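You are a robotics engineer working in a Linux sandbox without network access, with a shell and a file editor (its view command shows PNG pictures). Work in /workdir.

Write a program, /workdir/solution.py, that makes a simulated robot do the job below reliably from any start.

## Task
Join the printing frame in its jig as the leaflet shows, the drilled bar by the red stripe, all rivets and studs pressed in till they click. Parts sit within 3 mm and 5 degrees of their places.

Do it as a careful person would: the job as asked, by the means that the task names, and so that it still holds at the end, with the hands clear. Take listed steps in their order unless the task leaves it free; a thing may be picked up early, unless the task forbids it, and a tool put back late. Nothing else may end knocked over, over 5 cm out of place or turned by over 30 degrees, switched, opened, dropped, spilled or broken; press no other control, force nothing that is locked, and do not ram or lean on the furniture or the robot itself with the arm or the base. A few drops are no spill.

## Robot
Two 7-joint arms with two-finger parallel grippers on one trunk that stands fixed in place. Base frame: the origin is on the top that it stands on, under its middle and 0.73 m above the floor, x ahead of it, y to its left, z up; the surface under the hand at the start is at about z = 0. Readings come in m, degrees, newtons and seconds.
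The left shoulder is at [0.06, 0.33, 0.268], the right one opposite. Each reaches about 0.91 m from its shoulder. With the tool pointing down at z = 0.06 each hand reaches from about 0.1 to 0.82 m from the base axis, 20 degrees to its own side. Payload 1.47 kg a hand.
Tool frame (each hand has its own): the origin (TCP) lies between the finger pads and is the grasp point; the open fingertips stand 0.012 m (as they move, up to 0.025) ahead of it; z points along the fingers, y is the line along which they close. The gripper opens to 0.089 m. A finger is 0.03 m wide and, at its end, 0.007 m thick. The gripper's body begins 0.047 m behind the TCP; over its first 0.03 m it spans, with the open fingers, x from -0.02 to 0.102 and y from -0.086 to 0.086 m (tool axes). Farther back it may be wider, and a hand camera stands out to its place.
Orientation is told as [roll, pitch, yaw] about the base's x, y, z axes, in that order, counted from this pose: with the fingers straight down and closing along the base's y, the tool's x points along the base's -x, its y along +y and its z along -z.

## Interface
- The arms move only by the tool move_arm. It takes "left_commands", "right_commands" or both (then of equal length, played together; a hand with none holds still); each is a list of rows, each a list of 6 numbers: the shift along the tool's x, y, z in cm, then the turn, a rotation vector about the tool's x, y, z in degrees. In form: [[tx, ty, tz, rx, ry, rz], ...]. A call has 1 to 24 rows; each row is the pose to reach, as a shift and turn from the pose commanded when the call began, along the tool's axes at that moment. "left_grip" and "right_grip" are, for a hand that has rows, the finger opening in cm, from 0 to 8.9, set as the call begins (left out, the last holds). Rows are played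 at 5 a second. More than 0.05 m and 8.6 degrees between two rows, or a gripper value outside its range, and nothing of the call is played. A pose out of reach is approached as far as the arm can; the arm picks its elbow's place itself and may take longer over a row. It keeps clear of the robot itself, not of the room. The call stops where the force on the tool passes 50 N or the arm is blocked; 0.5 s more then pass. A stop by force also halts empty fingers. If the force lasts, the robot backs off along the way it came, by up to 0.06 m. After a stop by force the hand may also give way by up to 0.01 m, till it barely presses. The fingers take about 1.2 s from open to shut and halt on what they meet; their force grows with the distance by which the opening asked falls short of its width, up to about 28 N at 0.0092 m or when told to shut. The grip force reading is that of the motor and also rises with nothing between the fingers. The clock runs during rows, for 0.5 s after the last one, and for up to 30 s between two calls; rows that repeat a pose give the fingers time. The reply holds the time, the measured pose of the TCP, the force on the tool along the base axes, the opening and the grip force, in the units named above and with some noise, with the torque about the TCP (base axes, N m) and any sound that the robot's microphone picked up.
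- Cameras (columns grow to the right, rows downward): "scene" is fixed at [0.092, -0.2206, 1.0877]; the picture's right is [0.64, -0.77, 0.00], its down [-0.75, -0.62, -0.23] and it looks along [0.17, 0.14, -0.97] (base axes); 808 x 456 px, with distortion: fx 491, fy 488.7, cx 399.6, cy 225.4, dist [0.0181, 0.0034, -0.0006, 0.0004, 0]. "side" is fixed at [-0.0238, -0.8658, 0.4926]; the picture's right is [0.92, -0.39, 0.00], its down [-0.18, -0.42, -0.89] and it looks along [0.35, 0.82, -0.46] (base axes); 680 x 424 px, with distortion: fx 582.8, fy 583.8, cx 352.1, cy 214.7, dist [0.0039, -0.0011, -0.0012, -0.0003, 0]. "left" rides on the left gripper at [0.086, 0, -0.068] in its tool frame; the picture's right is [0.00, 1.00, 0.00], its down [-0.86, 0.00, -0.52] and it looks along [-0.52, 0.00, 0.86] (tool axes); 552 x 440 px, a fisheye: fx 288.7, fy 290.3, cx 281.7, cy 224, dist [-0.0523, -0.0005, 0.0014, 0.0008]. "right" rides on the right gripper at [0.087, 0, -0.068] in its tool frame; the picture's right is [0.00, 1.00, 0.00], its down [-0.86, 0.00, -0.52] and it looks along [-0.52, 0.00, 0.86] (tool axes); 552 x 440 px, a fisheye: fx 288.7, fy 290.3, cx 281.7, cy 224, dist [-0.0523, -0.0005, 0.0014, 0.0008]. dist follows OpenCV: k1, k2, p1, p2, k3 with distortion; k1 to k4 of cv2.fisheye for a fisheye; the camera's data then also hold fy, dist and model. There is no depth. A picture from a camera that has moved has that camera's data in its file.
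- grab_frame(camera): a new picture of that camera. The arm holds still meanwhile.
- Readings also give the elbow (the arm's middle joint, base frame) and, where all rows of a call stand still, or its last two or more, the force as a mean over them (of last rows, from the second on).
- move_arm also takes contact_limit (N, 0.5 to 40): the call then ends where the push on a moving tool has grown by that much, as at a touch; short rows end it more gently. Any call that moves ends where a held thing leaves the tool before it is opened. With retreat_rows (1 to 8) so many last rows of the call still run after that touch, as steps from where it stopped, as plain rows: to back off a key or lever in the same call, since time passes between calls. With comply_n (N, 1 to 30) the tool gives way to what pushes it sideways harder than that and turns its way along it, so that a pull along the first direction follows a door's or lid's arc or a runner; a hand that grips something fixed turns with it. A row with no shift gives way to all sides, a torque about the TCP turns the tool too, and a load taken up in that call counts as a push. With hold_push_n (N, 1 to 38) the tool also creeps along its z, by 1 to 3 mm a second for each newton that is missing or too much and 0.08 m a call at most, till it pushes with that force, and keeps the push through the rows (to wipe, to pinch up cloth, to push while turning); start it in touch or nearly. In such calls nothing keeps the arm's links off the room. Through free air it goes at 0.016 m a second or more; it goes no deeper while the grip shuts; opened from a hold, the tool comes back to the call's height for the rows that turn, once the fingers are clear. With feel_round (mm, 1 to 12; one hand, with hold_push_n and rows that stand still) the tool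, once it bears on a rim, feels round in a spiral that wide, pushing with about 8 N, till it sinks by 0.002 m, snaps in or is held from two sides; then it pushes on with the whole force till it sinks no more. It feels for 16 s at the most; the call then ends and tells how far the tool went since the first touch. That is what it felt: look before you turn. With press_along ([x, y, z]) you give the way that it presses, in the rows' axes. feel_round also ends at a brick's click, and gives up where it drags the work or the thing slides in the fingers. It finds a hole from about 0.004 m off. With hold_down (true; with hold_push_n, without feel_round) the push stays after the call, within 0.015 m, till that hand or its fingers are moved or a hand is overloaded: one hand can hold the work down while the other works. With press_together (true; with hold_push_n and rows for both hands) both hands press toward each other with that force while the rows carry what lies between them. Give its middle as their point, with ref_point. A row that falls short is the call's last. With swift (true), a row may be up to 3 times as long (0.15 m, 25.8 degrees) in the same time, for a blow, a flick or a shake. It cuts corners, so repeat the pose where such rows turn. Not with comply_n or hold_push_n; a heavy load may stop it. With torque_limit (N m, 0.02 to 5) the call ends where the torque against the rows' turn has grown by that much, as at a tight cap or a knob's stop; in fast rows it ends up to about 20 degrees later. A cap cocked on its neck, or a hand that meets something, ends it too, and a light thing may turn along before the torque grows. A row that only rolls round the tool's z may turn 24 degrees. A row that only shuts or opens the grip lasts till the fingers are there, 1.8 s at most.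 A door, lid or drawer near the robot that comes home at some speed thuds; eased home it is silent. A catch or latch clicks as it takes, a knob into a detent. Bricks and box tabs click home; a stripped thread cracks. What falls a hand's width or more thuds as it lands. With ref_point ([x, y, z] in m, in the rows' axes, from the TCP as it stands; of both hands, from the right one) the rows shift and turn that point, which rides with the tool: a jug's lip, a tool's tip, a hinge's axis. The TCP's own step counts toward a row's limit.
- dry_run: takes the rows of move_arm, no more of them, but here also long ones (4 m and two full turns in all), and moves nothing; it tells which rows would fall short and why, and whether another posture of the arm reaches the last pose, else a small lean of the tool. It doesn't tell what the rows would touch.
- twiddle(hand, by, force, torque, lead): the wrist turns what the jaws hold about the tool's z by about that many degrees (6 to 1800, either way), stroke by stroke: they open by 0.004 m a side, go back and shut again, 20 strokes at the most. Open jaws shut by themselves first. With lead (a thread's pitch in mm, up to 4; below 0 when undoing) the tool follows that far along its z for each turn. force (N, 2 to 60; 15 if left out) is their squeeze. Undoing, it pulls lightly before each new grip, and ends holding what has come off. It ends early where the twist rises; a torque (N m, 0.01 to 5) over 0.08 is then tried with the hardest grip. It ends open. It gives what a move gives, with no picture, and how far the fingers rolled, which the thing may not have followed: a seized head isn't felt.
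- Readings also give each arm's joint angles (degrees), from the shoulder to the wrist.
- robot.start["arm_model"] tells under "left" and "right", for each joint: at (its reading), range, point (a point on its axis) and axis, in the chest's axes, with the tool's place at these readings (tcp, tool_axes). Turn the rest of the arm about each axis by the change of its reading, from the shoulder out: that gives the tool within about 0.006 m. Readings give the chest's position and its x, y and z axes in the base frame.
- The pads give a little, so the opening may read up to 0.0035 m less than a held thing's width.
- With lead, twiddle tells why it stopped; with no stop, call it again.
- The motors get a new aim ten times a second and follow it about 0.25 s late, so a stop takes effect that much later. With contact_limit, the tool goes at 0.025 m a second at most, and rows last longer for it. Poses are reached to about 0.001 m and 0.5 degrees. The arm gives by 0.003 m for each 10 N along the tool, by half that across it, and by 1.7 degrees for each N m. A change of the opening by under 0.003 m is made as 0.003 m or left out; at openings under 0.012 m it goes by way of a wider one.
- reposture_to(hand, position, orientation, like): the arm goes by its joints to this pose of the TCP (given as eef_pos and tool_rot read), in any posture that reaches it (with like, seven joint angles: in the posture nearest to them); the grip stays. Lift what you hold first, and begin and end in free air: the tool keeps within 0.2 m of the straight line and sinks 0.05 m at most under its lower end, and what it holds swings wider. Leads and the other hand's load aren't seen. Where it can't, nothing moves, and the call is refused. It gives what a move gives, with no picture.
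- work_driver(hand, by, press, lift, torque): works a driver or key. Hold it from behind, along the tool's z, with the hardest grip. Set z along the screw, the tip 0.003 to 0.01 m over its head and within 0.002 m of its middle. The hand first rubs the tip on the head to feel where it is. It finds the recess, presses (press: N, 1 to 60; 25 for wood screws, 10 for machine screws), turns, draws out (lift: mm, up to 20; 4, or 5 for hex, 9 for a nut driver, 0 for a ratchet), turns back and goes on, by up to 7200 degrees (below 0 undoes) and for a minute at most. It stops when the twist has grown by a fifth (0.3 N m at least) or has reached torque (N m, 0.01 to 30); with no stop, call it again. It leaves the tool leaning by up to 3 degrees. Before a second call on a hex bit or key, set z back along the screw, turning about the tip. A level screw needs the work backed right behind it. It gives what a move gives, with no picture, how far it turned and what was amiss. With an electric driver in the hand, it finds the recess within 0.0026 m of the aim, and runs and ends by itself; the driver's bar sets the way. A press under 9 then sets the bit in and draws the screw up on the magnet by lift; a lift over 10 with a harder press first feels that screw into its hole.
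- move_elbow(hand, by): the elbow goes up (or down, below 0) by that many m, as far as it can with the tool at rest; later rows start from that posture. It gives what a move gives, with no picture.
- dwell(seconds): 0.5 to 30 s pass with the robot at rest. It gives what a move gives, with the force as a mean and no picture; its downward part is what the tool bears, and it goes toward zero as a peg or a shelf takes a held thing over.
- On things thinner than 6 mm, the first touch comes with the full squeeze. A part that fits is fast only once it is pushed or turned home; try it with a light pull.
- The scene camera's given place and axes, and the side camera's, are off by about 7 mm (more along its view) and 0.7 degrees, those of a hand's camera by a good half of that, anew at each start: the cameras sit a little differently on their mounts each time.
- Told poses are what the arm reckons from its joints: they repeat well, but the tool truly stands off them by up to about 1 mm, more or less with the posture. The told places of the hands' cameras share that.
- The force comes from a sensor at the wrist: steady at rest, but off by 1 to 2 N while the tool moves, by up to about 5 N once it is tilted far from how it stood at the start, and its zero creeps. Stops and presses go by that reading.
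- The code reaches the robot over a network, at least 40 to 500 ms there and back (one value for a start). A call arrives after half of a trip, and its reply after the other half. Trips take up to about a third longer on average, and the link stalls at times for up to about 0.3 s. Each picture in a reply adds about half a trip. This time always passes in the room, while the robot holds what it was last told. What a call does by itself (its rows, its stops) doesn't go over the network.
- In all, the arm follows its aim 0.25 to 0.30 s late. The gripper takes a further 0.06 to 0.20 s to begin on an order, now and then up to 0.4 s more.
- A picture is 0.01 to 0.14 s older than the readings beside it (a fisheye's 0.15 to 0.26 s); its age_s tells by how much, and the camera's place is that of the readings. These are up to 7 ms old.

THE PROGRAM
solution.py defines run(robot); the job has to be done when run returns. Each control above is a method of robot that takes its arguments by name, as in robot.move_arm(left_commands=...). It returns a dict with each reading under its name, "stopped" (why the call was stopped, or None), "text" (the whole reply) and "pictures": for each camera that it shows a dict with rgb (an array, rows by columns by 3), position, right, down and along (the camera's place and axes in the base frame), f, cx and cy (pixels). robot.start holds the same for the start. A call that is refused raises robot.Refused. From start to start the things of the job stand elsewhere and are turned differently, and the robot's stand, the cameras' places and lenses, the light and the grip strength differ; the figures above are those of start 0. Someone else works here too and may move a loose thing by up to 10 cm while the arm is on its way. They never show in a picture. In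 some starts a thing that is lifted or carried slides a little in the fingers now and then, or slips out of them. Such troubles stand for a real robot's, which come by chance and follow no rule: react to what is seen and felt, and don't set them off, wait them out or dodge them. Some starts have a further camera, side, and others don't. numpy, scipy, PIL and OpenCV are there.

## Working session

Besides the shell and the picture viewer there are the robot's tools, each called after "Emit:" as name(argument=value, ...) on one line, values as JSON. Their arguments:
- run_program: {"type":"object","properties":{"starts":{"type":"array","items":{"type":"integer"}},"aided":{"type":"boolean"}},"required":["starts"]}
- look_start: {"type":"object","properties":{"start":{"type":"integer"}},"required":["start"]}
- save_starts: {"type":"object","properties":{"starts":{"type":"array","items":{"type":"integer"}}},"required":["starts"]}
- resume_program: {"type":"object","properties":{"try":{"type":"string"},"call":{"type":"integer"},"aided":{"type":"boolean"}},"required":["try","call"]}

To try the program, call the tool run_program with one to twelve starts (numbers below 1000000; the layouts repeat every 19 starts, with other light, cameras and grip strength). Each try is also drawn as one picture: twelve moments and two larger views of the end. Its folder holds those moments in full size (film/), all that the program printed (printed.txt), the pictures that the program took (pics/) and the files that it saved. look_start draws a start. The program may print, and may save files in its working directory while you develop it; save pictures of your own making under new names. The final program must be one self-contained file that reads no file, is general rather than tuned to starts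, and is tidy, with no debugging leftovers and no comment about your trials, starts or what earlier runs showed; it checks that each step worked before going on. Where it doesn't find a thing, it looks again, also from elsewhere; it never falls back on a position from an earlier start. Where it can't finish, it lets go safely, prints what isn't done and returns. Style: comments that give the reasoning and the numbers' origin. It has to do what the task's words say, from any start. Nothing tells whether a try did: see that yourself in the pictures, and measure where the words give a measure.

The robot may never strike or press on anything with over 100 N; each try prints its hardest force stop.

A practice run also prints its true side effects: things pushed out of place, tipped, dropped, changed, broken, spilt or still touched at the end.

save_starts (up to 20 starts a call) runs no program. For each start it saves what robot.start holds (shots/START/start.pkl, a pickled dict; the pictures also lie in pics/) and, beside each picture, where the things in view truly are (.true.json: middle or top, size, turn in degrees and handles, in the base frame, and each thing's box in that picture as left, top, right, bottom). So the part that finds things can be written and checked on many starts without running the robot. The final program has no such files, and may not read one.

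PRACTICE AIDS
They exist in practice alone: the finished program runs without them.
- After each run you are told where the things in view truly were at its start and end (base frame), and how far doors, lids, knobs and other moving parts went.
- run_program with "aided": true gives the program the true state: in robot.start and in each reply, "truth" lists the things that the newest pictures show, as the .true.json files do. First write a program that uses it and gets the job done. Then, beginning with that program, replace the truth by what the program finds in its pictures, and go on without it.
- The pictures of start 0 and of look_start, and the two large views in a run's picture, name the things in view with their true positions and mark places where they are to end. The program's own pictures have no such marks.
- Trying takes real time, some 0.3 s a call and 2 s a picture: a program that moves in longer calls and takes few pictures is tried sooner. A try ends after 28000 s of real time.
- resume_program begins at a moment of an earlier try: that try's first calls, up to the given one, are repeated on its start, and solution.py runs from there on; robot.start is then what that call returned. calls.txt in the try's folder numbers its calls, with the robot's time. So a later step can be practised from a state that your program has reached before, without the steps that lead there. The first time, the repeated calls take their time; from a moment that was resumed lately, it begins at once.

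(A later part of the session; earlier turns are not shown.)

```bash
cd /workdir; cat src/e_room.py src/f_scene.py
```

```text
# ---------------------------------------------------------------------------
# The room, and moving in it
# ---------------------------------------------------------------------------

class Trouble(Exception):
    """A step that didn't work out; the job looks again and tries anew."""


# The table stands in a corner. With the robot's stand at its nearest, the walls are 0.55 m to
# the left and 0.75 m ahead. A camera's pole leans back from between the arms, whose own
# columns are 0.1 m thick on feet of 0.13 m.
FIXTURES = Thing("fixtures", [
    box((-900, 900), (540, 900), (-100, 1200), "room"),
    box((740, 900), (-900, 900), (-100, 1200), "room"),
    box((-120, 90), (-50, 50), (0, 120), "room"),
    box((-700, 50), (-40, 40), (0, 1200), "room"),
    *(turned([(0, 68), (215, 50)], "room", (60, y)) for y in (-330, 330))], np.eye(4))

# Long moves stay above whatever lies on the table, seen or not.
CLUTTER = Thing("clutter", [box((130, 740), (-700, 540), (0, 45), "room")], np.eye(4))

WRIST_BALLS = LINK_BALLS[:, 0] >= 4
OUTER_BALLS = LINK_BALLS[:, 0] >= 2
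UPPER_BALLS = LINK_BALLS[:, 0] <= 2
LINK_MARGIN = 8 * MM


def skin(solids, spacing):
    """Points along the edges of solids."""
    points = []
    for solid in solids:
        if not solid.marking:
            points.append(solid.corners)
            for a, b in solid.corners[solid.edges[:, :2]]:
                count = int(np.linalg.norm(b - a) / spacing)
                points.append(a + np.linspace(0, 1, count + 2)[1:-1, None] * (b - a))
    return np.vstack(points)


class Hand:
    """The room that a gripper takes up at some opening, with what it holds, in the tool's frame."""

    def __init__(self, opening, load=None):
        shape = gripper_shape(opening)
        self.thing = Thing("gripper", shape, np.eye(4))
        fingers, body = skin(shape[1:3] + shape[4:6], 6 * MM), skin(shape[:1] + shape[3::3] + shape[7:], 25 * MM)
        held = np.zeros((0, 3)) if load is None else apply(load.T, skin(load.solids, 20 * MM))
        self.fingers, self.points = fingers, np.vstack([fingers, body, held])
        # The body is known less well than the fingers, and is given 4 mm more.
        self.pads = np.r_[np.zeros(len(fingers)), np.full(len(body), 4 * MM), np.zeros(len(held))]


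def room_around(points, pads, things, far=0.06):
    """Free room round each stack of points (..., n, 3), as far as `far`."""
    flat, pad = points.reshape(-1, 3), np.broadcast_to(pads, points.shape[:-1]).ravel()
    gap = np.full(len(flat), far)
    for thing in things:
        corners = thing.corners()
        beyond = np.maximum(corners.min(0) - flat, flat - corners.max(0)).max(1)
        near = beyond - pad < far
        if near.any():
            gap[near] = np.minimum(gap[near], np.maximum(thing.gap(flat[near]), beyond[near]) - pad[near])
    return gap.reshape(points.shape[:-1]).min(-1)


def room_between(points, pads, balls, radii, far=0.06):
    """Free room between each stack of points (m, n, 3) and each stack of balls (m or 1, k, 3)."""
    squared = ((points ** 2).sum(2)[:, :, None] + (balls ** 2).sum(2)[:, None]
               - 2 * points @ np.swapaxes(balls, 1, 2))
    return np.minimum((np.sqrt(np.maximum(squared, 0)) - radii - np.reshape(pads, (-1, 1))).min((1, 2)), far)


def hand_room(T, hand, things):
    """Free room round a hand at the tool pose T: to the table and the things."""
    points = apply(T, hand.points)
    room = min((points[:, 2] - hand.pads).min(), room_around(points, hand.pads, [FIXTURES, *things]))
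    # Small things could stand between those points, so they are also tried against the solids.
    for thing in things:
        if thing.kind in PINS and np.linalg.norm(thing.position - T[:3, 3]) < 0.25:
            room = min(room, hand.thing.at(T).gap(thing.corners()).min())
    return room


def cheapest(options):
    """The best of some options (cost, label, planner), as (label, plan), or None.

    A planner gives None or (further cost, plan). It is slow, so it is asked only while its option
    could still win.
    """
    best, least = None, np.inf
    for cost, label, planner in sorted(options, key=lambda option: option[0]):
        if cost + 0.3 > least:
            break
        plan = planner()
        if plan and cost + plan[0] < least:
            best, least = (label, plan[1]), cost + plan[0]
    return best


class Arm:
    """One arm: its readings, its camera, and moves that are checked against the known things."""

    def __init__(self, robot, name, scene):
        self.robot, self.name, self.scene = robot, name, scene
        self.linkage = Linkage(robot.start, name)
        self.side = 1 if name == "left" else -1
        self.other = None
        self.load = None  # the held thing, at its pose in the tool's frame
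        self.read(robot.start)
        self.aim = self.T  # the commanded pose, from which rows are counted
        picture = robot.start["pictures"][name]
        self.camera = Camera(picture["rgb"])
        self.first_view = View(self.camera, picture, self.T, self.opening)
        self.told_mount = inv(self.T) @ self.first_view.told

    def read(self, reply):
        name = self.name
        axes = Rotation.from_euler("xyz", reply[name + "_tool_rot"], degrees=True).as_matrix() @ DOWN
        self.T = pose(reply[name + "_eef_pos"], axes)
        self.q = np.array(reply[name + "_joint angles"], float)
        self.opening = max(0.0, reply[name + "_width"])
        self.squeeze = reply[name + "_finger_force"]
        self.force = np.array(reply[name + "_ft_force"], float)
        self.reply = reply

    def call(self, control, **arguments):
        reply = getattr(self.robot, control)(**arguments)
        self.read(reply)
        self.other.read(reply)
        return reply

    def look(self):
        self.call("dwell", seconds=0.5)  # a picture is up to 0.26 s old, and the arm swings out first
        picture = self.robot.grab_frame(camera=self.name)["pictures"][self.name]
        view = View(self.camera, picture, self.T, self.opening)
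        view.tool = view.told @ inv(self.told_mount)  # finer than the reading, which is rounded
        view.held = [self.load.at(view.tool @ self.load.T)] if self.load else []
        return view

    def hand(self):
        return Hand(self.opening, self.load)

    # -- planning

    def link_room(self, postures, hand, things):
        """Free room round the links, and between the hand and both arms, for each posture."""
        balls, radii = self.linkage.balls(postures), LINK_BALLS[:, 4]
        tools = self.linkage.tools(postures)
        points = hand.points[::4] @ np.swapaxes(tools[:, :3, :3], 1, 2) + tools[:, None, :3, 3]
        pads, padded = hand.pads[::4], radii + LINK_MARGIN
        other_balls = self.other.linkage.balls(self.other.q)
        other_hand = apply(self.other.T, Hand(self.other.opening).points[::4])[None]
        return np.min([
            (balls[..., 2] - padded).min(1),
            room_around(balls[:, OUTER_BALLS][:, 2:], padded[OUTER_BALLS][2:], [FIXTURES, *things]),
            room_between(balls[:, WRIST_BALLS], radii[WRIST_BALLS], balls[:, UPPER_BALLS], radii[UPPER_BALLS]),
            room_between(points, pads, balls[:, ~WRIST_BALLS], radii[~WRIST_BALLS]),
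            room_between(balls, padded, other_balls, padded),
            room_between(points, pads, other_balls, padded),
            room_between(other_hand, 0, balls, padded)], axis=0)

    def path_room(self, postures, hand, things):
        """Free room round the whole arm at each posture of a path."""
        tools = self.linkage.tools(postures)
        points = hand.points[::2] @ np.swapaxes(tools[:, :3, :3], 1, 2) + tools[:, None, :3, 3]
        other_hand = Hand(self.other.opening).thing.at(self.other.T)
        return np.min([(points[..., 2] - hand.pads[::2]).min(1),
                       room_around(points, hand.pads[::2], [FIXTURES, other_hand, *things]),
                       self.link_room(postures, hand, things)], axis=0)

    def strain(self, postures):
        """How awkward postures are. Plain ones, far from the limits, are the most predictable."""
        q = np.atleast_2d(postures)
        twisted = (q[:, 0] / 120) ** 2 + (q[:, 2] / 70) ** 2 + (q[:, 4] / 120) ** 2
        return twisted + (np.maximum(25 - self.linkage.slack(q), 0) / 15) ** 2

    def choose(self, poses, hand, things, start=None):
        """Cost and postures for tool poses that are to follow one another by straight moves, or None.

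        The last pose is the tight one: the posture is chosen there, and followed backward.
        """
        candidates = self.linkage.postures(poses[-1])
        candidates = candidates[self.linkage.slack(candidates) > 3]
        if not len(candidates):
            return None
        # A roll of the wrist is a harmless move and counts little.
        way = np.abs(candidates - (self.q if start is None else start)) * [1, 1, 1, 1, 1, 1, 0.25]
        cost = self.strain(candidates) + way.max(1) / 120
        order = np.argsort(cost)[:120:2]
        candidates, cost = candidates[order], cost[order]
        room = self.link_room(candidates, hand, things)
        cost = cost + 2 * (np.maximum(0.03 - room, 0) / 0.03) ** 2
        for k in [k for k in np.argsort(cost) if room[k] > 0][:8:2]:
            chain = [candidates[k]]
            for T in poses[-2::-1]:
                q = self.linkage.follow(chain[0], T)
                if q is None or self.linkage.slack(q) < 3 or self.link_room(q, hand, things)[0] < 0:
                    break
                chain.insert(0, q)
            else:
                return cost[k], chain
        return None

    def route(self, goal, things):
        """Postures to pass on the way to the goal, so that moves by the joints touch nothing."""
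        hand = self.hand()
        ends = self.path_room(np.array([self.q, goal]), hand, things)

        def open_way(a, b):
            share = np.linspace(0, 1, int(np.abs(b - a).max() / 4) + 3)
            path = a + share[:, None] * (b - a)
            # 20 mm of room are asked for, less only near an end that has less itself.
            need = np.min([np.full(len(path), 0.02)]
                          + [room - 2 * MM + 0.0005 * np.abs(path - end).max(1)
                             for room, end in zip(ends, (self.q, goal))], axis=0)
            return (self.path_room(path, hand, things) >= need).all()

        def raised(q, by):
            return self.linkage.follow(q, shifted(self.linkage.tools(q)[0], by * Z))

        if open_way(self.q, goal):
            return [goal]
        for height in (0.05, 0.1, 0.17):
            way = [self.q, raised(self.q, height), raised(goal, height), goal]
            if all(q is not None and self.linkage.slack(q) > 2 for q in way[1:3]):
                if all(open_way(a, b) for a, b in zip(way, way[1:])):
                    return way[1:]
        # Failing that, two trees of postures grow from both ends till they meet.
        random = np.random.default_rng(0)
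        trees = [[[self.q]], [[goal]]]
        for attempt in range(400):
            aim = self.q + random.random() * (goal - self.q) + random.normal(0, 10 + attempt / 8, 7)
            if self.linkage.slack(aim) < 5 or self.path_room(aim[None], hand, things)[0] < 0.03:
                continue
            reached = []
            for tree in trees:
                branch = min(tree, key=lambda way: np.abs(way[-1] - aim).sum())
                if open_way(branch[-1], aim):
                    tree.append(branch + [aim])
                    reached.append(tree[-1])
            if len(reached) == 2:
                return reached[0][1:] + reached[1][-2::-1]
        raise Trouble("the %s arm finds no free way" % self.name)

    # -- moving

    def swing(self, goal, splits=3):
        """One move by the joints. The robot refuses wide arcs, so those are cut in two."""
        T = self.linkage.tools(goal)[0]
        try:
            reply = self.call("reposture_to", hand=self.name, position=T[:3, 3].tolist(), like=goal.tolist(),
                              orientation=Rotation.from_matrix(T[:3, :3] @ DOWN).as_euler("xyz", True).tolist())
        except self.robot.Refused as refusal:
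            if not splits:
                raise Trouble("a move of the %s arm is refused: %s" % (self.name, refusal))
            self.swing((self.q + goal) / 2, splits - 1)
            return self.swing(goal, splits - 1)
        self.aim = self.T if reply["stopped"] else T
        if reply["stopped"]:
            raise Trouble("the %s arm was stopped: %s" % (self.name, reply["stopped"]))

    def travel(self, goal):
        if np.abs(goal - self.q).max() > 0.5:
            for q in self.route(goal, [CLUTTER, *self.scene.things()]):
                self.swing(q)

    def travel_to(self, T):
        choice = self.choose([T], self.hand(), self.scene.things())
        if choice is None:
            raise Trouble("the %s arm can't reach %s" % (self.name, np.round(T[:3, 3], 2)))
        self.travel(choice[1][0])

    def line(self, T, stride=0.025, opening=None, rest=0, **options):
        """A straight move of the tool in rows `stride` long. Returns why it stopped, if it did."""
        start = self.aim
        distance, turn = apart(start, T)
        count = int(np.clip(np.ceil(distance / stride), 1, 24 - rest))
        count = max(count, int(np.ceil(max(distance / 0.045, turn / 6))))
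        rows = []
        for k in range(1, count + 1):
            local = inv(start) @ between(start, T, k / count)
            rows.append([*(100 * local[:3, 3]), *Rotation.from_matrix(local[:3, :3]).as_rotvec(degrees=True)])
        arguments = {self.name + "_commands": np.array(rows + rows[-1:] * rest).tolist(), **options}
        if opening is not None:
            arguments[self.name + "_grip"] = 100 * opening
        stopped = self.call("move_arm", **arguments)["stopped"]
        if stopped and distance > 0:  # the commanded pose stays on the line, as far as the tool got
            T = between(start, T, (self.T[:3, 3] - start[:3, 3]) @ (T[:3, 3] - start[:3, 3]) / distance ** 2)
        self.aim = T if apart(self.T, T)[0] < 4 * MM else self.T
        return stopped

    def set_opening(self, opening):
        self.line(self.aim, opening=opening)

    def feel(self, T, stride=1.2 * MM, limit=3):
        """A slow straight move that ends at a light touch. Returns whether there was one."""
        return bool(self.line(T, stride, contact_limit=limit))

    def move(self, T):
        """A straight move through free air."""
        stopped = self.line(T)
        if stopped:
            raise Trouble("the %s arm was stopped: %s" % (self.name, stopped))

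    # -- looking

    def facing(self, target, yaw, pitch, distance):
        """The tool pose that puts a point 8 degrees above the picture's middle, clear of the fingers."""
        R = looking_down(target, yaw, pitch)[:3, :3]
        ray = R @ self.told_mount[:3, :3] @ rot(X, 8) @ Z
        return pose(target - distance * ray - R @ self.told_mount[:3, 3], R)

    def inspect(self, target, distance, pitches, turn=0):
        """Pictures of a point, one for each pitch of the tool, from sides as far apart as is handy."""
        views, taken, hand, things = [], [], self.hand(), self.scene.things()
        large = [thing for thing in things if thing.gap(target) > 2 * MM]
        for pitch in pitches:
            options = []
            for yaw, farther in itertools.product(np.arange(turn, turn + 360, 30), (1, 1.3)):
                T = self.facing(target, yaw, pitch, distance * farther)
                if hand_room(T, hand, [CLUTTER, *things]) < 0.015:
                    continue
                sight = target + np.linspace(0, 0.7, 40)[:, None] * (apply(T, self.told_mount[:3, 3]) - target)
                alike = sum(np.exp(-(((yaw - other + 180) % 360 - 180) / 55) ** 2) for other in taken)
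                options.append((4 * alike + 3 * (farther - 1) + 3 * (room_around(sight, 0, large) < 0), yaw, T))
            best = cheapest((cost, (yaw, T), lambda T=T: self.choose([T], hand, things)) for cost, yaw, T in options)
            if best:
                (yaw, _), chain = best
                self.travel(chain[0])
                taken.append(yaw)
                views.append(self.look())
        if not views:
            raise Trouble("the %s arm can't look at %s" % (self.name, np.round(target, 2)))
        return views


# ---------------------------------------------------------------------------
# What is where
# ---------------------------------------------------------------------------

def seat(x, y, z, yaw=0):
    return upright(x * MM, y * MM, z * MM, yaw)


# The leaflet's steps in their order: the kind of part, and its place in the jig's frame.
STEPS = {
    "drilled long bar": ("drilled bar", seat(0, 92, 24)),
    "plain long bar": ("plain bar", seat(0, -92, 24)),
    "first short bar": ("short bar", seat(117, 0, 24, 90)),
    "second short bar": ("short bar", seat(-117, 0, 24, 90)),
    "first rivet": ("rivet", seat(117, 92, 36)),
    "second rivet": ("rivet", seat(-117, -92, 36)),
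    "third rivet": ("rivet", seat(-117, 92, 36)),
    "fourth rivet": ("rivet", seat(117, -92, 36)),
    "first stud": ("stud", seat(50, 92, 36)),
    "second stud": ("stud", seat(-50, 92, 36))}

# Till the leaflet has been seen, the arms keep out of all the room that it could take up.
BACK_OF_TABLE = Thing("leaflet", [Solid([(x, y, z) for x, z in ((450, 0), (590, 270), (740, 270), (740, 0))
                                         for y in (-380, 300)], "paper")], np.eye(4))


class Scene:
    """The things that have been found, in the base frame."""

    def __init__(self):
        self.jig = self.board = None
        self.leaflet = BACK_OF_TABLE
        self.loose = []  # parts that lie about
        self.built = {}  # parts in the jig, by their step

    def things(self, but=None):
        everything = [self.jig, self.board, self.leaflet, *self.built.values(), *self.loose]
        return [thing for thing in everything if thing is not None and thing is not but]

    def place(self, name):
        return self.jig.T @ STEPS[name][1]

    def move_jig(self, T):
        change = T @ inv(self.jig.T)
        self.jig = self.jig.at(T)
        self.built = {name: part.at(change @ part.T) for name, part in self.built.items()}

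    def missing(self, kind):
        """How many parts of this kind are still needed and haven't been found."""
        needed = sum(STEPS[name][0] == kind for name in STEPS if name not in self.built)
        return needed - sum(part.kind == kind for part in self.loose)

    def replace(self, old, new):
        self.loose = [part for part in self.loose if part is not old] + ([] if new is None else [new])
        return new
```

```bash
cd /workdir; cat src/g_job.py src/h_pins.py
```

```text
# ---------------------------------------------------------------------------
# The job
# ---------------------------------------------------------------------------

# Seen from close by, the jig may seem off by the arm's own error as well.
SEEN_CLOSE = np.array([3 * MM, 3 * MM, 1.5 * MM, 0.006, 0.006, 0.02])
BAR_IN_HAND = np.array([4 * MM, 0.3 * MM, 3 * MM, 0.005, 0.08, 0.005])
PIN_IN_HAND = np.array([1 * MM, 0.3 * MM, 0.7 * MM, 0.01, 0.03, 0.01])


def bar_offset(bar, place):
    """Distance and angle of a bar from a place; it may lie either way round."""
    return min((apart(bar.T, place @ upright(0, 0, 0, yaw)) for yaw in (0, 180)), key=lambda off: off[1])


class Job:
    def __init__(self, robot):
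        self.robot, self.scene = robot, Scene()
        self.left, self.right = (Arm(robot, name, self.scene) for name in ("left", "right"))
        self.left.other, self.right.other = self.right, self.left

    def park(self, arm):
        """Takes a hand up and out to its own side, out of the other's way."""
        hand, things = arm.hand(), self.scene.things()
        poses = [looking_down((0.33, 0.44 * arm.side, 0.26), yaw * arm.side) for yaw in (60, 120, 180)]
        best = cheapest((0, T, lambda T=T: arm.choose([T], hand, things)) for T in poses)
        if best:
            arm.travel(best[1][0])

    def use(self, arm):
        if arm.other.side * arm.other.T[1, 3] < 0.4 or arm.other.T[2, 3] < 0.2:
            self.park(arm.other)
        return arm

    # -- finding

    def get_bearings(self, arm):
        """Finds the jig, and learns from it how this arm's camera sits."""
        scene = self.scene
        self.use(arm)
        for y in (0, -0.2, 0.2):
            if scene.jig is None:
                scene.jig = find_jig(arm.inspect(np.array([0.33, y, 0]), 0.38, [20]))
        if scene.jig is None:
            raise Trouble("the jig isn't to be seen")
        views = arm.inspect(scene.jig.position, 0.31, (20, -15, 20, 0, 20))
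        jig = find_jig(views)
        if jig is None:
            scene.jig = None
            raise Trouble("the jig isn't where it was")
        calibrate(arm.camera, views, jig)
        scene.move_jig(jig.T)
        return views

    def survey_bars(self):
        scene, arm = self.scene, self.use(self.left)
        views = arm.inspect(np.array([0.32, 0.28, 0.02]), 0.35, (20, 10, 20))
        scene.loose = [part for part in scene.loose if part.kind not in BARS]
        scene.loose += find_bars(views, scene.things())

    def sight_jig(self, view):
        """The jig's pose as the arm has to take it in the posture of this view."""
        scene = self.scene
        jig = fit(scene.jig, [view], SEEN_CLOSE, (8, 5, 3, 3), scene.things(but=scene.jig) + view.held)
        note('jig', tw(inv(scene.jig.T) @ jig.T), 'support %.2f' % support(jig, [view], scene.things(but=scene.jig) + view.held))
        if support(jig, [view], scene.things(but=scene.jig) + view.held) < 0.4:
            raise Trouble("the jig isn't where it was")
        return jig.T

    # -- bars

    def bar_grips(self, bar):
        """Ways to take a bar from above by its sides: (cost, tool pose, the bar in the tool's frame)."""
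        along = bar.T[:3, 0]
        up = unit(Z - (Z @ along) * along)
        # A bar that leans on something rolls square as the fingers shut.
        faces = [bar.T[:3, :3] @ rot(X, roll) for roll in (0, 90, 180, 270)]
        roll = int(np.argmax([axes[:, 2] @ up for axes in faces])) * 90
        level = pose(bar.position, np.column_stack([along, np.cross(up, along), up]) @ rot(X, -roll))
        # The camera sees 95 mm along the bar on its own side, so the grip is that near to an end.
        usual = half_length(bar) - 92 * MM
        for end, offset, pitch in itertools.product((1, -1), (usual, 0, -0.035, 0.055), (0, 12, -12, 24, -24)):
            R = axes_from(-up, np.cross(-up, end * along)) @ rot(Y, pitch)
            tip = bar.position + end * offset * along
            # The fingers cover the upper 16 mm, and stay above the 9 mm of the timber board.
            tip[2] = max(tip[2] - 4 * MM, 12 * MM) + 15 * MM * abs(R[2, 0])
            T = pose(tip - fingertip(0.026) * R[:, 2], R)
            yield abs(pitch) / 12 + (offset != usual) * 1.5, T, bar.at(inv(T) @ level)

    def plan_reach(self, arm, T, opening, things, lift, start=None):
        """Cost and postures for coming down to a tool pose with the fingers at this opening, or None."""
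        hand = Hand(opening)
        if hand_room(T, hand, things) < 0.8 * MM:
            return None
        # Little room under the fingertips is normal; little room beside them is a risk.
        room = min(hand_room(shifted(T, height * Z), hand, things) for height in (5 * MM, 15 * MM, 30 * MM))
        choice = room > 0.8 * MM and arm.choose([shifted(T, lift * Z), T], hand, things, start)
        return (choice[0] + 3 * max(1 - room / (5 * MM), 0) ** 2, choice[1]) if choice else None

    def plan_set_bar(self, arm, load, place, start=None):
        """Cost, and which way round and in what postures a held bar goes to its place."""
        plans = []
        for yaw in (0, 180):
            T = place @ upright(0, 0, 0, yaw) @ inv(load.T)
            plan = self.plan_reach(arm, T, 0.038, self.scene.things(), 0.07, start)
            if plan:
                plans.append((plan[0], (yaw, plan[1])))
        return min(plans, key=lambda plan: plan[0], default=None)

    def pick_bar(self, name):
        scene, arm = self.scene, self.use(self.left)

        def planner(bar, T, load, opening):
            pick = self.plan_reach(arm, T, opening, scene.things(but=bar), 0.075)
            onward = pick and self.plan_set_bar(arm, load, scene.place(name), pick[1][0])
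            return onward and (pick[0] + onward[0], pick[1])

        best = cheapest((cost + extra, (bar, T, load, opening), lambda grip=(bar, T, load, opening): planner(*grip))
                        for bar in scene.loose if bar.kind == STEPS[name][0]
                        for cost, T, load in self.bar_grips(bar) for opening, extra in ((0.044, 0), (0.035, 0.7)))
        if not best:
            raise Trouble("there is no way to take the %s" % name)
        (bar, T, load, opening), chain = best
        arm.set_opening(opening)
        arm.travel(chain[0])
        view, others = arm.look(), scene.things(but=bar)
        seen = fit(bar, [view], FREE * [0.5, 0.5, 0.1, 0.05, 0.05, 0.1], (10, 6, 4, 3), others)
        note('bar', tw(inv(bar.T) @ seen.T), 'support %.2f' % support(seen, [view], others))
        if support(seen, [view], others) < 0.5:
            raise Trouble("the %s isn't where it was" % name)
        T = upright(*seen.position[:2], 0, heading(seen.T[:3, 0])) @ inv(upright(*bar.position[:2], 0, heading(bar.T[:3, 0]))) @ T
        arm.move(shifted(T, 0.03 * Z))
        if arm.feel(T, 2.5 * MM, 4):
            raise Trouble("the fingers met something on their way to the %s" % name)
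        arm.set_opening(0)
        if not 0.02 < arm.opening < 0.029:
            raise Trouble("the fingers missed the %s" % name)
        scene.replace(bar, None)
        arm.load = load
        arm.move(shifted(T, 0.075 * Z))
        return arm

    def sight_bar(self, arm, view):
        """Measures how the bar sits in the fingers."""
        others = self.scene.things()
        bar = fit(view.held[0], [view], BAR_IN_HAND, (14, 8, 5, 3, 3), others, view.tool[:3, :3])
        load = bar.at(inv(view.tool) @ bar.T)
        note('in hand', tw(load.T @ inv(arm.load.T)), 'support %.2f' % support(bar, [view], others))
        if support(bar, [view], others) < 0.4:
            raise Trouble("the bar has shifted in the fingers")
        arm.load, view.held = load, [bar]

    def set_bar(self, arm, name):
        scene = self.scene
        plan = self.plan_set_bar(arm, arm.load, scene.place(name))
        if not plan:
            raise Trouble("there is no way to put in the %s" % name)
        yaw, chain = plan[1]
        arm.travel(chain[0])
        kind, local = STEPS[name][0], STEPS[name][1] @ upright(0, 0, 0, yaw)
        outward, along = unit(local[:3, 3] * [1, 1, 0]), local[:3, 0]
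        T = scene.jig.T @ local @ inv(arm.load.T)
        # A short bar has the long ones' square shoulders on its inner side, and the stops' lead-in
        # on the outer. If it lands on something all the same, the next try is a little to the side.
        for out, aside in ((1, 0), (1.7, 1), (1.7, -1), (1, 0), (0, 0), (2.2, 0)):
            arm.move(shifted(T, 0.03 * Z))
            view = arm.look()
            self.sight_bar(arm, view)
            jig = self.sight_jig(view)
            T = jig @ shifted(local, (out * outward * (1 if kind == "short bar" else 0.3) + aside * along) * MM) @ inv(arm.load.T)
            arm.move(shifted(T, 0.025 * Z))
            arm.feel(shifted(T, -3.5 * MM * Z), limit=5)
            note('down', tw(inv(jig @ STEPS[name][1]) @ arm.T @ arm.load.T @ upright(0, 0, 0, yaw)))
            if (arm.T @ arm.load.T)[2, 3] < (jig @ local)[2, 3] + 2.5 * MM:
                break
        else:
            raise Trouble("the %s doesn't go down into its place" % name)
        # Long bars are slid out against their stops, which leaves the short ones 1.9 mm of play.
        slide = 0.2 * MM if kind == "short bar" else 3 * MM
        arm.feel(jig @ shifted(local, slide * outward + 0.5 * MM * Z) @ inv(arm.load.T), 0.4 * MM)
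        note('slid', tw(inv(jig @ STEPS[name][1]) @ arm.T @ arm.load.T @ upright(0, 0, 0, yaw)))
        bar, arm.load = arm.load.at(scene.jig.T @ shifted(local, min(slide, 1.3 * MM) * outward)), None
        arm.set_opening(0.038)
        arm.move(shifted(T, 0.07 * Z))
        scene.built[name] = bar
        view = arm.look()
        jig = self.sight_jig(view)
        bar = fit(bar.at(jig @ inv(scene.jig.T) @ bar.T), [view], FLAT * 0.3, (6, 4, 3), scene.things(but=bar))
        note('built', tw(inv(jig @ STEPS[name][1]) @ bar.T @ upright(0, 0, 0, yaw)), 'support %.2f' % support(bar, [view], scene.things(but=scene.built[name])))
        scene.built[name] = bar.at(scene.jig.T @ inv(jig) @ bar.T)

    def close_up_frame(self):
        """Slides the plain bar toward the drilled one, which brings the laps' holes in line."""
        scene, arm = self.scene, self.use(self.left)
        bar = scene.built["plain long bar"]
        best = cheapest((cost, T, lambda T=T: self.plan_reach(arm, T, 0.04, scene.things(), 0.07))
                        for cost, T, _ in self.bar_grips(bar))
        if not best:
            raise Trouble("there is no way to close up the frame")
        T, chain = best
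        arm.set_opening(0.04)
        arm.travel(chain[0])
        T = self.sight_jig(arm.look()) @ inv(scene.jig.T) @ T
        inward = scene.jig.T[:3, 1]
        if arm.feel(T, 3 * MM, 4):
            raise Trouble("the fingers met something beside the plain bar")
        # 7 mm to the bar, 3.2 mm of play in the frame, and 2 mm more for the touch.
        arm.feel(shifted(T, 12.2 * MM * inward), 0.6 * MM)
        note('closed', (arm.T[:3, 3] - T[:3, 3]) @ inward)
        arm.move(shifted(T, 3 * MM * inward))
        arm.move(shifted(T, 3 * MM * inward + 0.07 * Z))

    # -- rivets and studs

    def survey_pins(self, target=np.array([0.32, -0.35, 0.02])):
        scene, arm = self.scene, self.use(self.right)
        views = arm.inspect(target, 0.35, (20, 0, 20))
        scene.loose = [part for part in scene.loose if part.kind not in PINS]
        scene.board = find_board(views)
        if scene.board:
            scene.loose += pins_in_holes(views, apply(scene.board.T, np.array(BOARD_HOLES) * MM), scene.things())
        for kind in PINS:
            if scene.missing(kind) > 0:
                scene.loose += loose_pins(views, kind, scene.things(), ((0.12, 0.55), (-0.6, -0.1)))[:scene.missing(kind)]
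        return views

    def inspect_pin(self, arm, pin):
        """The pin, measured from close by from three sides."""
        scene = self.scene
        views = arm.inspect(pin.position, 0.18, (-12, -12, -12))
        if scene.board and scene.board.gap(pin.position) < 0.06:
            board = fit(scene.board, views, SEEN_CLOSE, (8, 5, 3), scene.things(but=scene.board))
            note('board', tw(inv(scene.board.T) @ board.T))
            scene.board = board
        others = scene.things(but=pin)
        holes = apply(scene.board.T, np.array(BOARD_HOLES) * MM) if scene.board else []
        found = pins_in_holes(views, [at for at in holes if np.linalg.norm(at - pin.position) < 0.02], others)
        found = found or loose_pins(views, pin.kind, others, [(at - 0.03, at + 0.03) for at in pin.position[:2]])
        if not found:
            scene.replace(pin, None)
            raise Trouble("a %s isn't where it was" % pin.kind)
        note('pin', tw(pin.T)[:3], '->', tw(found[0].T)[:3], np.round(-found[0].T[:3, 2], 2), np.round(pin_evidence(found[0], views, others), 2))
        return scene.replace(pin, found[0]), views

    def pin_grips(self, pin, things):
        """Ways to take a pin across its head so that enough of the shank stands clear of the fingers.

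        Gives (cost, tool pose, opening). `slant` is the angle between the fingers and the shank.
        """
        shank, head = -pin.T[:3, 2], apply(pin.T, HEAD_MIDDLE * Z)
        width, length = pin_size(pin)
        if shank[2] < -0.95:
            closings = [unit(np.cross(shank, rot(Z, yaw) @ X)) for yaw in range(0, 360, 30)]
            turns = [(closing, slant, abs(slant) / 25) for closing in closings for slant in (0, 20, -20)]
        else:
            level = unit(np.cross(shank, Z))
            turns = [(side * rot(shank, roll) @ level, side * slant, abs(roll) / 12 + 0.3 * (side < 0))
                     for side in (1, -1) for roll in (0, 20, -20) for slant in (-66, -55, -44, -33, -22)]
        tip = fingertip(width)
        places = np.array([(x, 0, tip / MM - depth) for x in np.arange(-12, 13, 1.5) for depth in np.arange(3, 13, 0.75)]) * MM
        corners = np.array([(x, 0, z) for x in (-16 * MM, 16 * MM) for z in (tip, tip - 0.04)])
        near = [thing for thing in things if thing.gap(head) < 0.06]
        for (closing, slant, cost), opening in itertools.product(turns, (width + 11 * MM, width + 6 * MM)):
            R = axes_from(rot(closing, slant) @ shank, closing)
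            if R[2, 2] > -0.45:
                continue
            direction = shank @ R
            # The head touches each pad along a line, as much of which as may be should lie on the pad.
            line = places[:, None] + np.linspace(-4.3, 3.7, 9)[:, None] * MM * direction
            hold = step(np.minimum(14 * MM - np.abs(line[..., 0]), tip - line[..., 2]), 0.5 * MM, 3.5 * MM).mean(1)
            free = length + HEAD_MIDDLE + places @ direction - (corners @ direction).max()
            costs = 5 * (1 - hold) + np.maximum(13 * MM - free, 0) / (3 * MM) + np.abs(places[:, 0]) / 0.05
            usable = np.flatnonzero((hold > 0.5) & (free > 7.5 * MM))
            points = head + (Hand(opening).fingers - places[usable, None]) @ R.T
            room = np.minimum(points[..., 2].min(1), room_around(points, 0, near))
            usable = usable[room > 1.2 * MM]
            if len(usable):
                k = usable[costs[usable].argmin()]
                yield cost + costs[k] + 1.0 * (opening < width + 8 * MM), pose(head - R @ places[k], R), opening

    def plan_set_pin(self, arm, load, place, start=None):
        """Cost, and the pose in the hole (in its frame) and the postures for putting a held pin in."""
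        width, length = pin_size(load)
        corners = Thing("fingers", finger_shape(width), inv(load.T)).corners()
        depth = min(length + corners[:, 2].min() - 3 * MM, length - 2 * MM)
        things = self.scene.things()

        def planner(local):
            plan = self.plan_reach(arm, place @ local @ inv(load.T), width + 10 * MM, things, 0.05, start)
            return plan and (plan[0], plan)

        best = cheapest((0, local, lambda local=local: planner(local))
                        for local in (upright(0, 0, length - depth, yaw) for yaw in range(0, 360, 20)))
        return best and (best[1][0], (best[0], best[1][1]))

    def plan_pin(self, arm, pin, name):
        things, plans = self.scene.things(but=pin), {}

        def planner(T, opening):
            pick = self.plan_reach(arm, T, opening, things, 0.06)
            if not pick:
                return None
            load = pin.at(inv(T) @ pin.T)
            key = tuple(np.round(load.T[:3, 2], 2))  # the way on depends on little but the slant
            if key not in plans:
                plans[key] = self.plan_set_pin(arm, load, self.scene.place(name), pick[1][0])
            return plans[key] and (pick[0] + plans[key][0], pick[1])

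        return cheapest((cost, (T, opening), lambda grip=(T, opening): planner(*grip))
                        for cost, T, opening in self.pin_grips(pin, things))

    def pick_pin(self, name):
        scene, arm = self.scene, self.use(self.right)
        pin = min((pin for pin in scene.loose if pin.kind == STEPS[name][0]), key=lambda pin: -pin.T[2, 2])
        pin, views = self.inspect_pin(arm, pin)
        best = self.plan_pin(arm, pin, name)
        if not best:
            raise Trouble("there is no way to take the %s" % name)
        (T, opening), chain = best
        note('grip', tw(inv(T) @ pin.T)[:3], np.round(-(inv(T) @ pin.T)[:3, 2], 2), opening)
        arm.set_opening(opening)
        arm.travel(chain[0])
        arm.move(shifted(T, 0.04 * Z))
        view, others = arm.look(), scene.things(but=pin)
        seen = fit(pin, [view], np.array([2, 2, 0.3, 1, 1, 10]) * MM, (8, 5, 3, 3), others)
        note('hover', np.round((seen.position - pin.position) / MM, 1), np.round(pin_evidence(seen, [view], others), 2))
        if support(seen, [view], others) < 0.3:
            raise Trouble("the %s isn't where it was" % name)
        T = shifted(T, seen.position - pin.position)
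        arm.move(shifted(T, 0.022 * Z))
        if arm.feel(T, 1.5 * MM) and arm.T[2, 3] > T[2, 3] + 2 * MM:
            raise Trouble("the fingers met something on their way to the %s" % name)
        arm.set_opening(0)
        if not -3.5 * MM < arm.opening - pin_size(pin)[0] < 2 * MM:
            raise Trouble("the fingers missed the %s" % name)
        scene.replace(pin, None)
        load = inv(arm.T) @ seen.T
        arm.load = pin.at(pose(load[:3, 3] * [1, 0, 1], axes_from(load[:3, 2] * [1, 0, 1], Y)))
        arm.feel(shifted(T, 0.024 * Z), 2 * MM, 30)
        arm.move(shifted(T, 0.06 * Z))
        return arm

    def sight_pin(self, arm, view):
        """Measures how the pin sits in the fingers."""
        others = self.scene.things()
        pin = fit(view.held[0], [view], PIN_IN_HAND, (8, 5, 3, 3), others, view.tool[:3, :3])
        load = pin.at(inv(view.tool) @ pin.T)
        note('in hand', np.round((load.position - arm.load.position) / MM, 1), tw(load.T @ inv(arm.load.T))[3:], np.round(pin_evidence(pin, [view], others), 2))
        arm.load, view.held = load, [pin]

    def set_pin(self, arm, name):
        scene = self.scene
        plan = self.plan_set_pin(arm, arm.load, scene.place(name))
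        if not plan:
            raise Trouble("there is no way to put in the %s" % name)
        local, chain = plan[1]
        width, length = pin_size(arm.load)
        depth = length - local[2, 3]
        arm.travel(chain[0])
        arm.move(shifted(scene.place(name) @ local @ inv(arm.load.T), (depth + 12 * MM) * Z))
        view = arm.look()
        self.sight_pin(arm, view)
        hole = self.sight_hole(view, name)
        T = hole @ local @ inv(arm.load.T)
        for x, y in ((0, 0), (1.8, 0), (-1.8, 0), (0, 1.8), (0, -1.8)):
            U = shifted(T, np.array([x, y, 0]) * MM)
            arm.move(shifted(U, (depth + 3 * MM) * Z))
            arm.feel(U, 0.8 * MM)
            tip = apply(inv(hole) @ arm.T @ arm.load.T, -length * Z)
            note('tip', np.round(tip / MM, 1), 'of', round(depth / MM, 1))
            if tip[2] < -4 * MM:
                break
        else:
            raise Trouble("the %s doesn't find its hole" % name)
        pin, arm.load = arm.load.at(scene.place(name)), None
        arm.set_opening(width + 10 * MM)
        arm.move(shifted(T, 0.05 * Z))
        view = arm.look()
        hole = self.sight_hole(view, name)
        pin = max((fit(pin.at(shifted(hole, height * MM * Z)), [view], np.array([0.5, 0.5, 4, 20, 20, 1]) * MM, (8, 5, 3), scene.things())
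                   for height in (2, 8, 14)), key=lambda pin: support(pin, [view], scene.things()))
        note('stands', tw(inv(hole) @ pin.T), np.round(pin_evidence(pin, [view], scene.things()), 2))
        scene.built[name] = pin.at(scene.place(name) @ inv(hole) @ pin.T)

    def sight_hole(self, view, name):
        """Where the hole for a pin is, as the arm has to take it in the posture of this view."""
        scene = self.scene
        jig = self.sight_jig(view)
        place, change = jig @ STEPS[name][1], jig @ inv(scene.jig.T)
        top = min((part for part in scene.built.values() if part.kind in BARS),
                  key=lambda bar: bar.gap(scene.place(name)[:3, 3] - 3 * MM * Z))
        others = [thing.at(change @ thing.T) for thing in scene.things(but=top)] + view.held
        bar = fit(top.at(change @ top.T), [view], FLAT * 0.1, (5, 3, 3), others)
        holes = apply(bar.T, [solid.middle for solid in bar.solids if solid.marking])
        hole = holes[np.linalg.norm(holes - place[:3, 3], axis=1).argmin()]
        note('hole', np.round(apply(inv(place), hole) / MM, 1), 'bar', tw(inv(change @ top.T) @ bar.T), 'support %.2f' % support(bar, [view], others))
        return pose(hole, place[:3, :3])

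    def press_pin(self, arm, name):
        scene = self.scene
        pin = scene.built[name]
        height = pin.solids[0].corners[:, 2].max() + fingertip(0)
        best = cheapest((0, T, lambda T=T: self.plan_reach(arm, T, 0, scene.things(but=pin), 0.06))
                        for T in (looking_down(scene.place(name)[:3, 3] + height * Z, yaw) for yaw in range(0, 360, 30)))
        if not best:
            raise Trouble("there is no way to press the %s" % name)
        T, chain = best
        arm.set_opening(0)
        arm.travel(chain[0])
        hole = self.sight_hole(arm.look(), name)
        T = pose(hole[:3, 3] + height * Z, T[:3, :3])
        arm.move(shifted(T, 0.02 * Z))
        arm.feel(shifted(T, -3 * MM * Z))
        note('touch', np.round((arm.T[:3, 3] - T[:3, 3]) / MM, 1))
        for limit in (10, 10, 10, 10):
            arm.feel(shifted(arm.aim, -0.012 * Z), 0.8 * MM, limit)
            note('pressed', np.round((arm.T[:3, 3] - T[:3, 3]) / MM, 1), arm.force)
        arm.line(arm.aim, rest=8, hold_push_n=36)
        note('pressed', np.round((arm.T[:3, 3] - T[:3, 3]) / MM, 1), arm.force)
        arm.move(shifted(T, 0.06 * Z))
        scene.built[name] = pin.at(scene.place(name))
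        arm.look()
```

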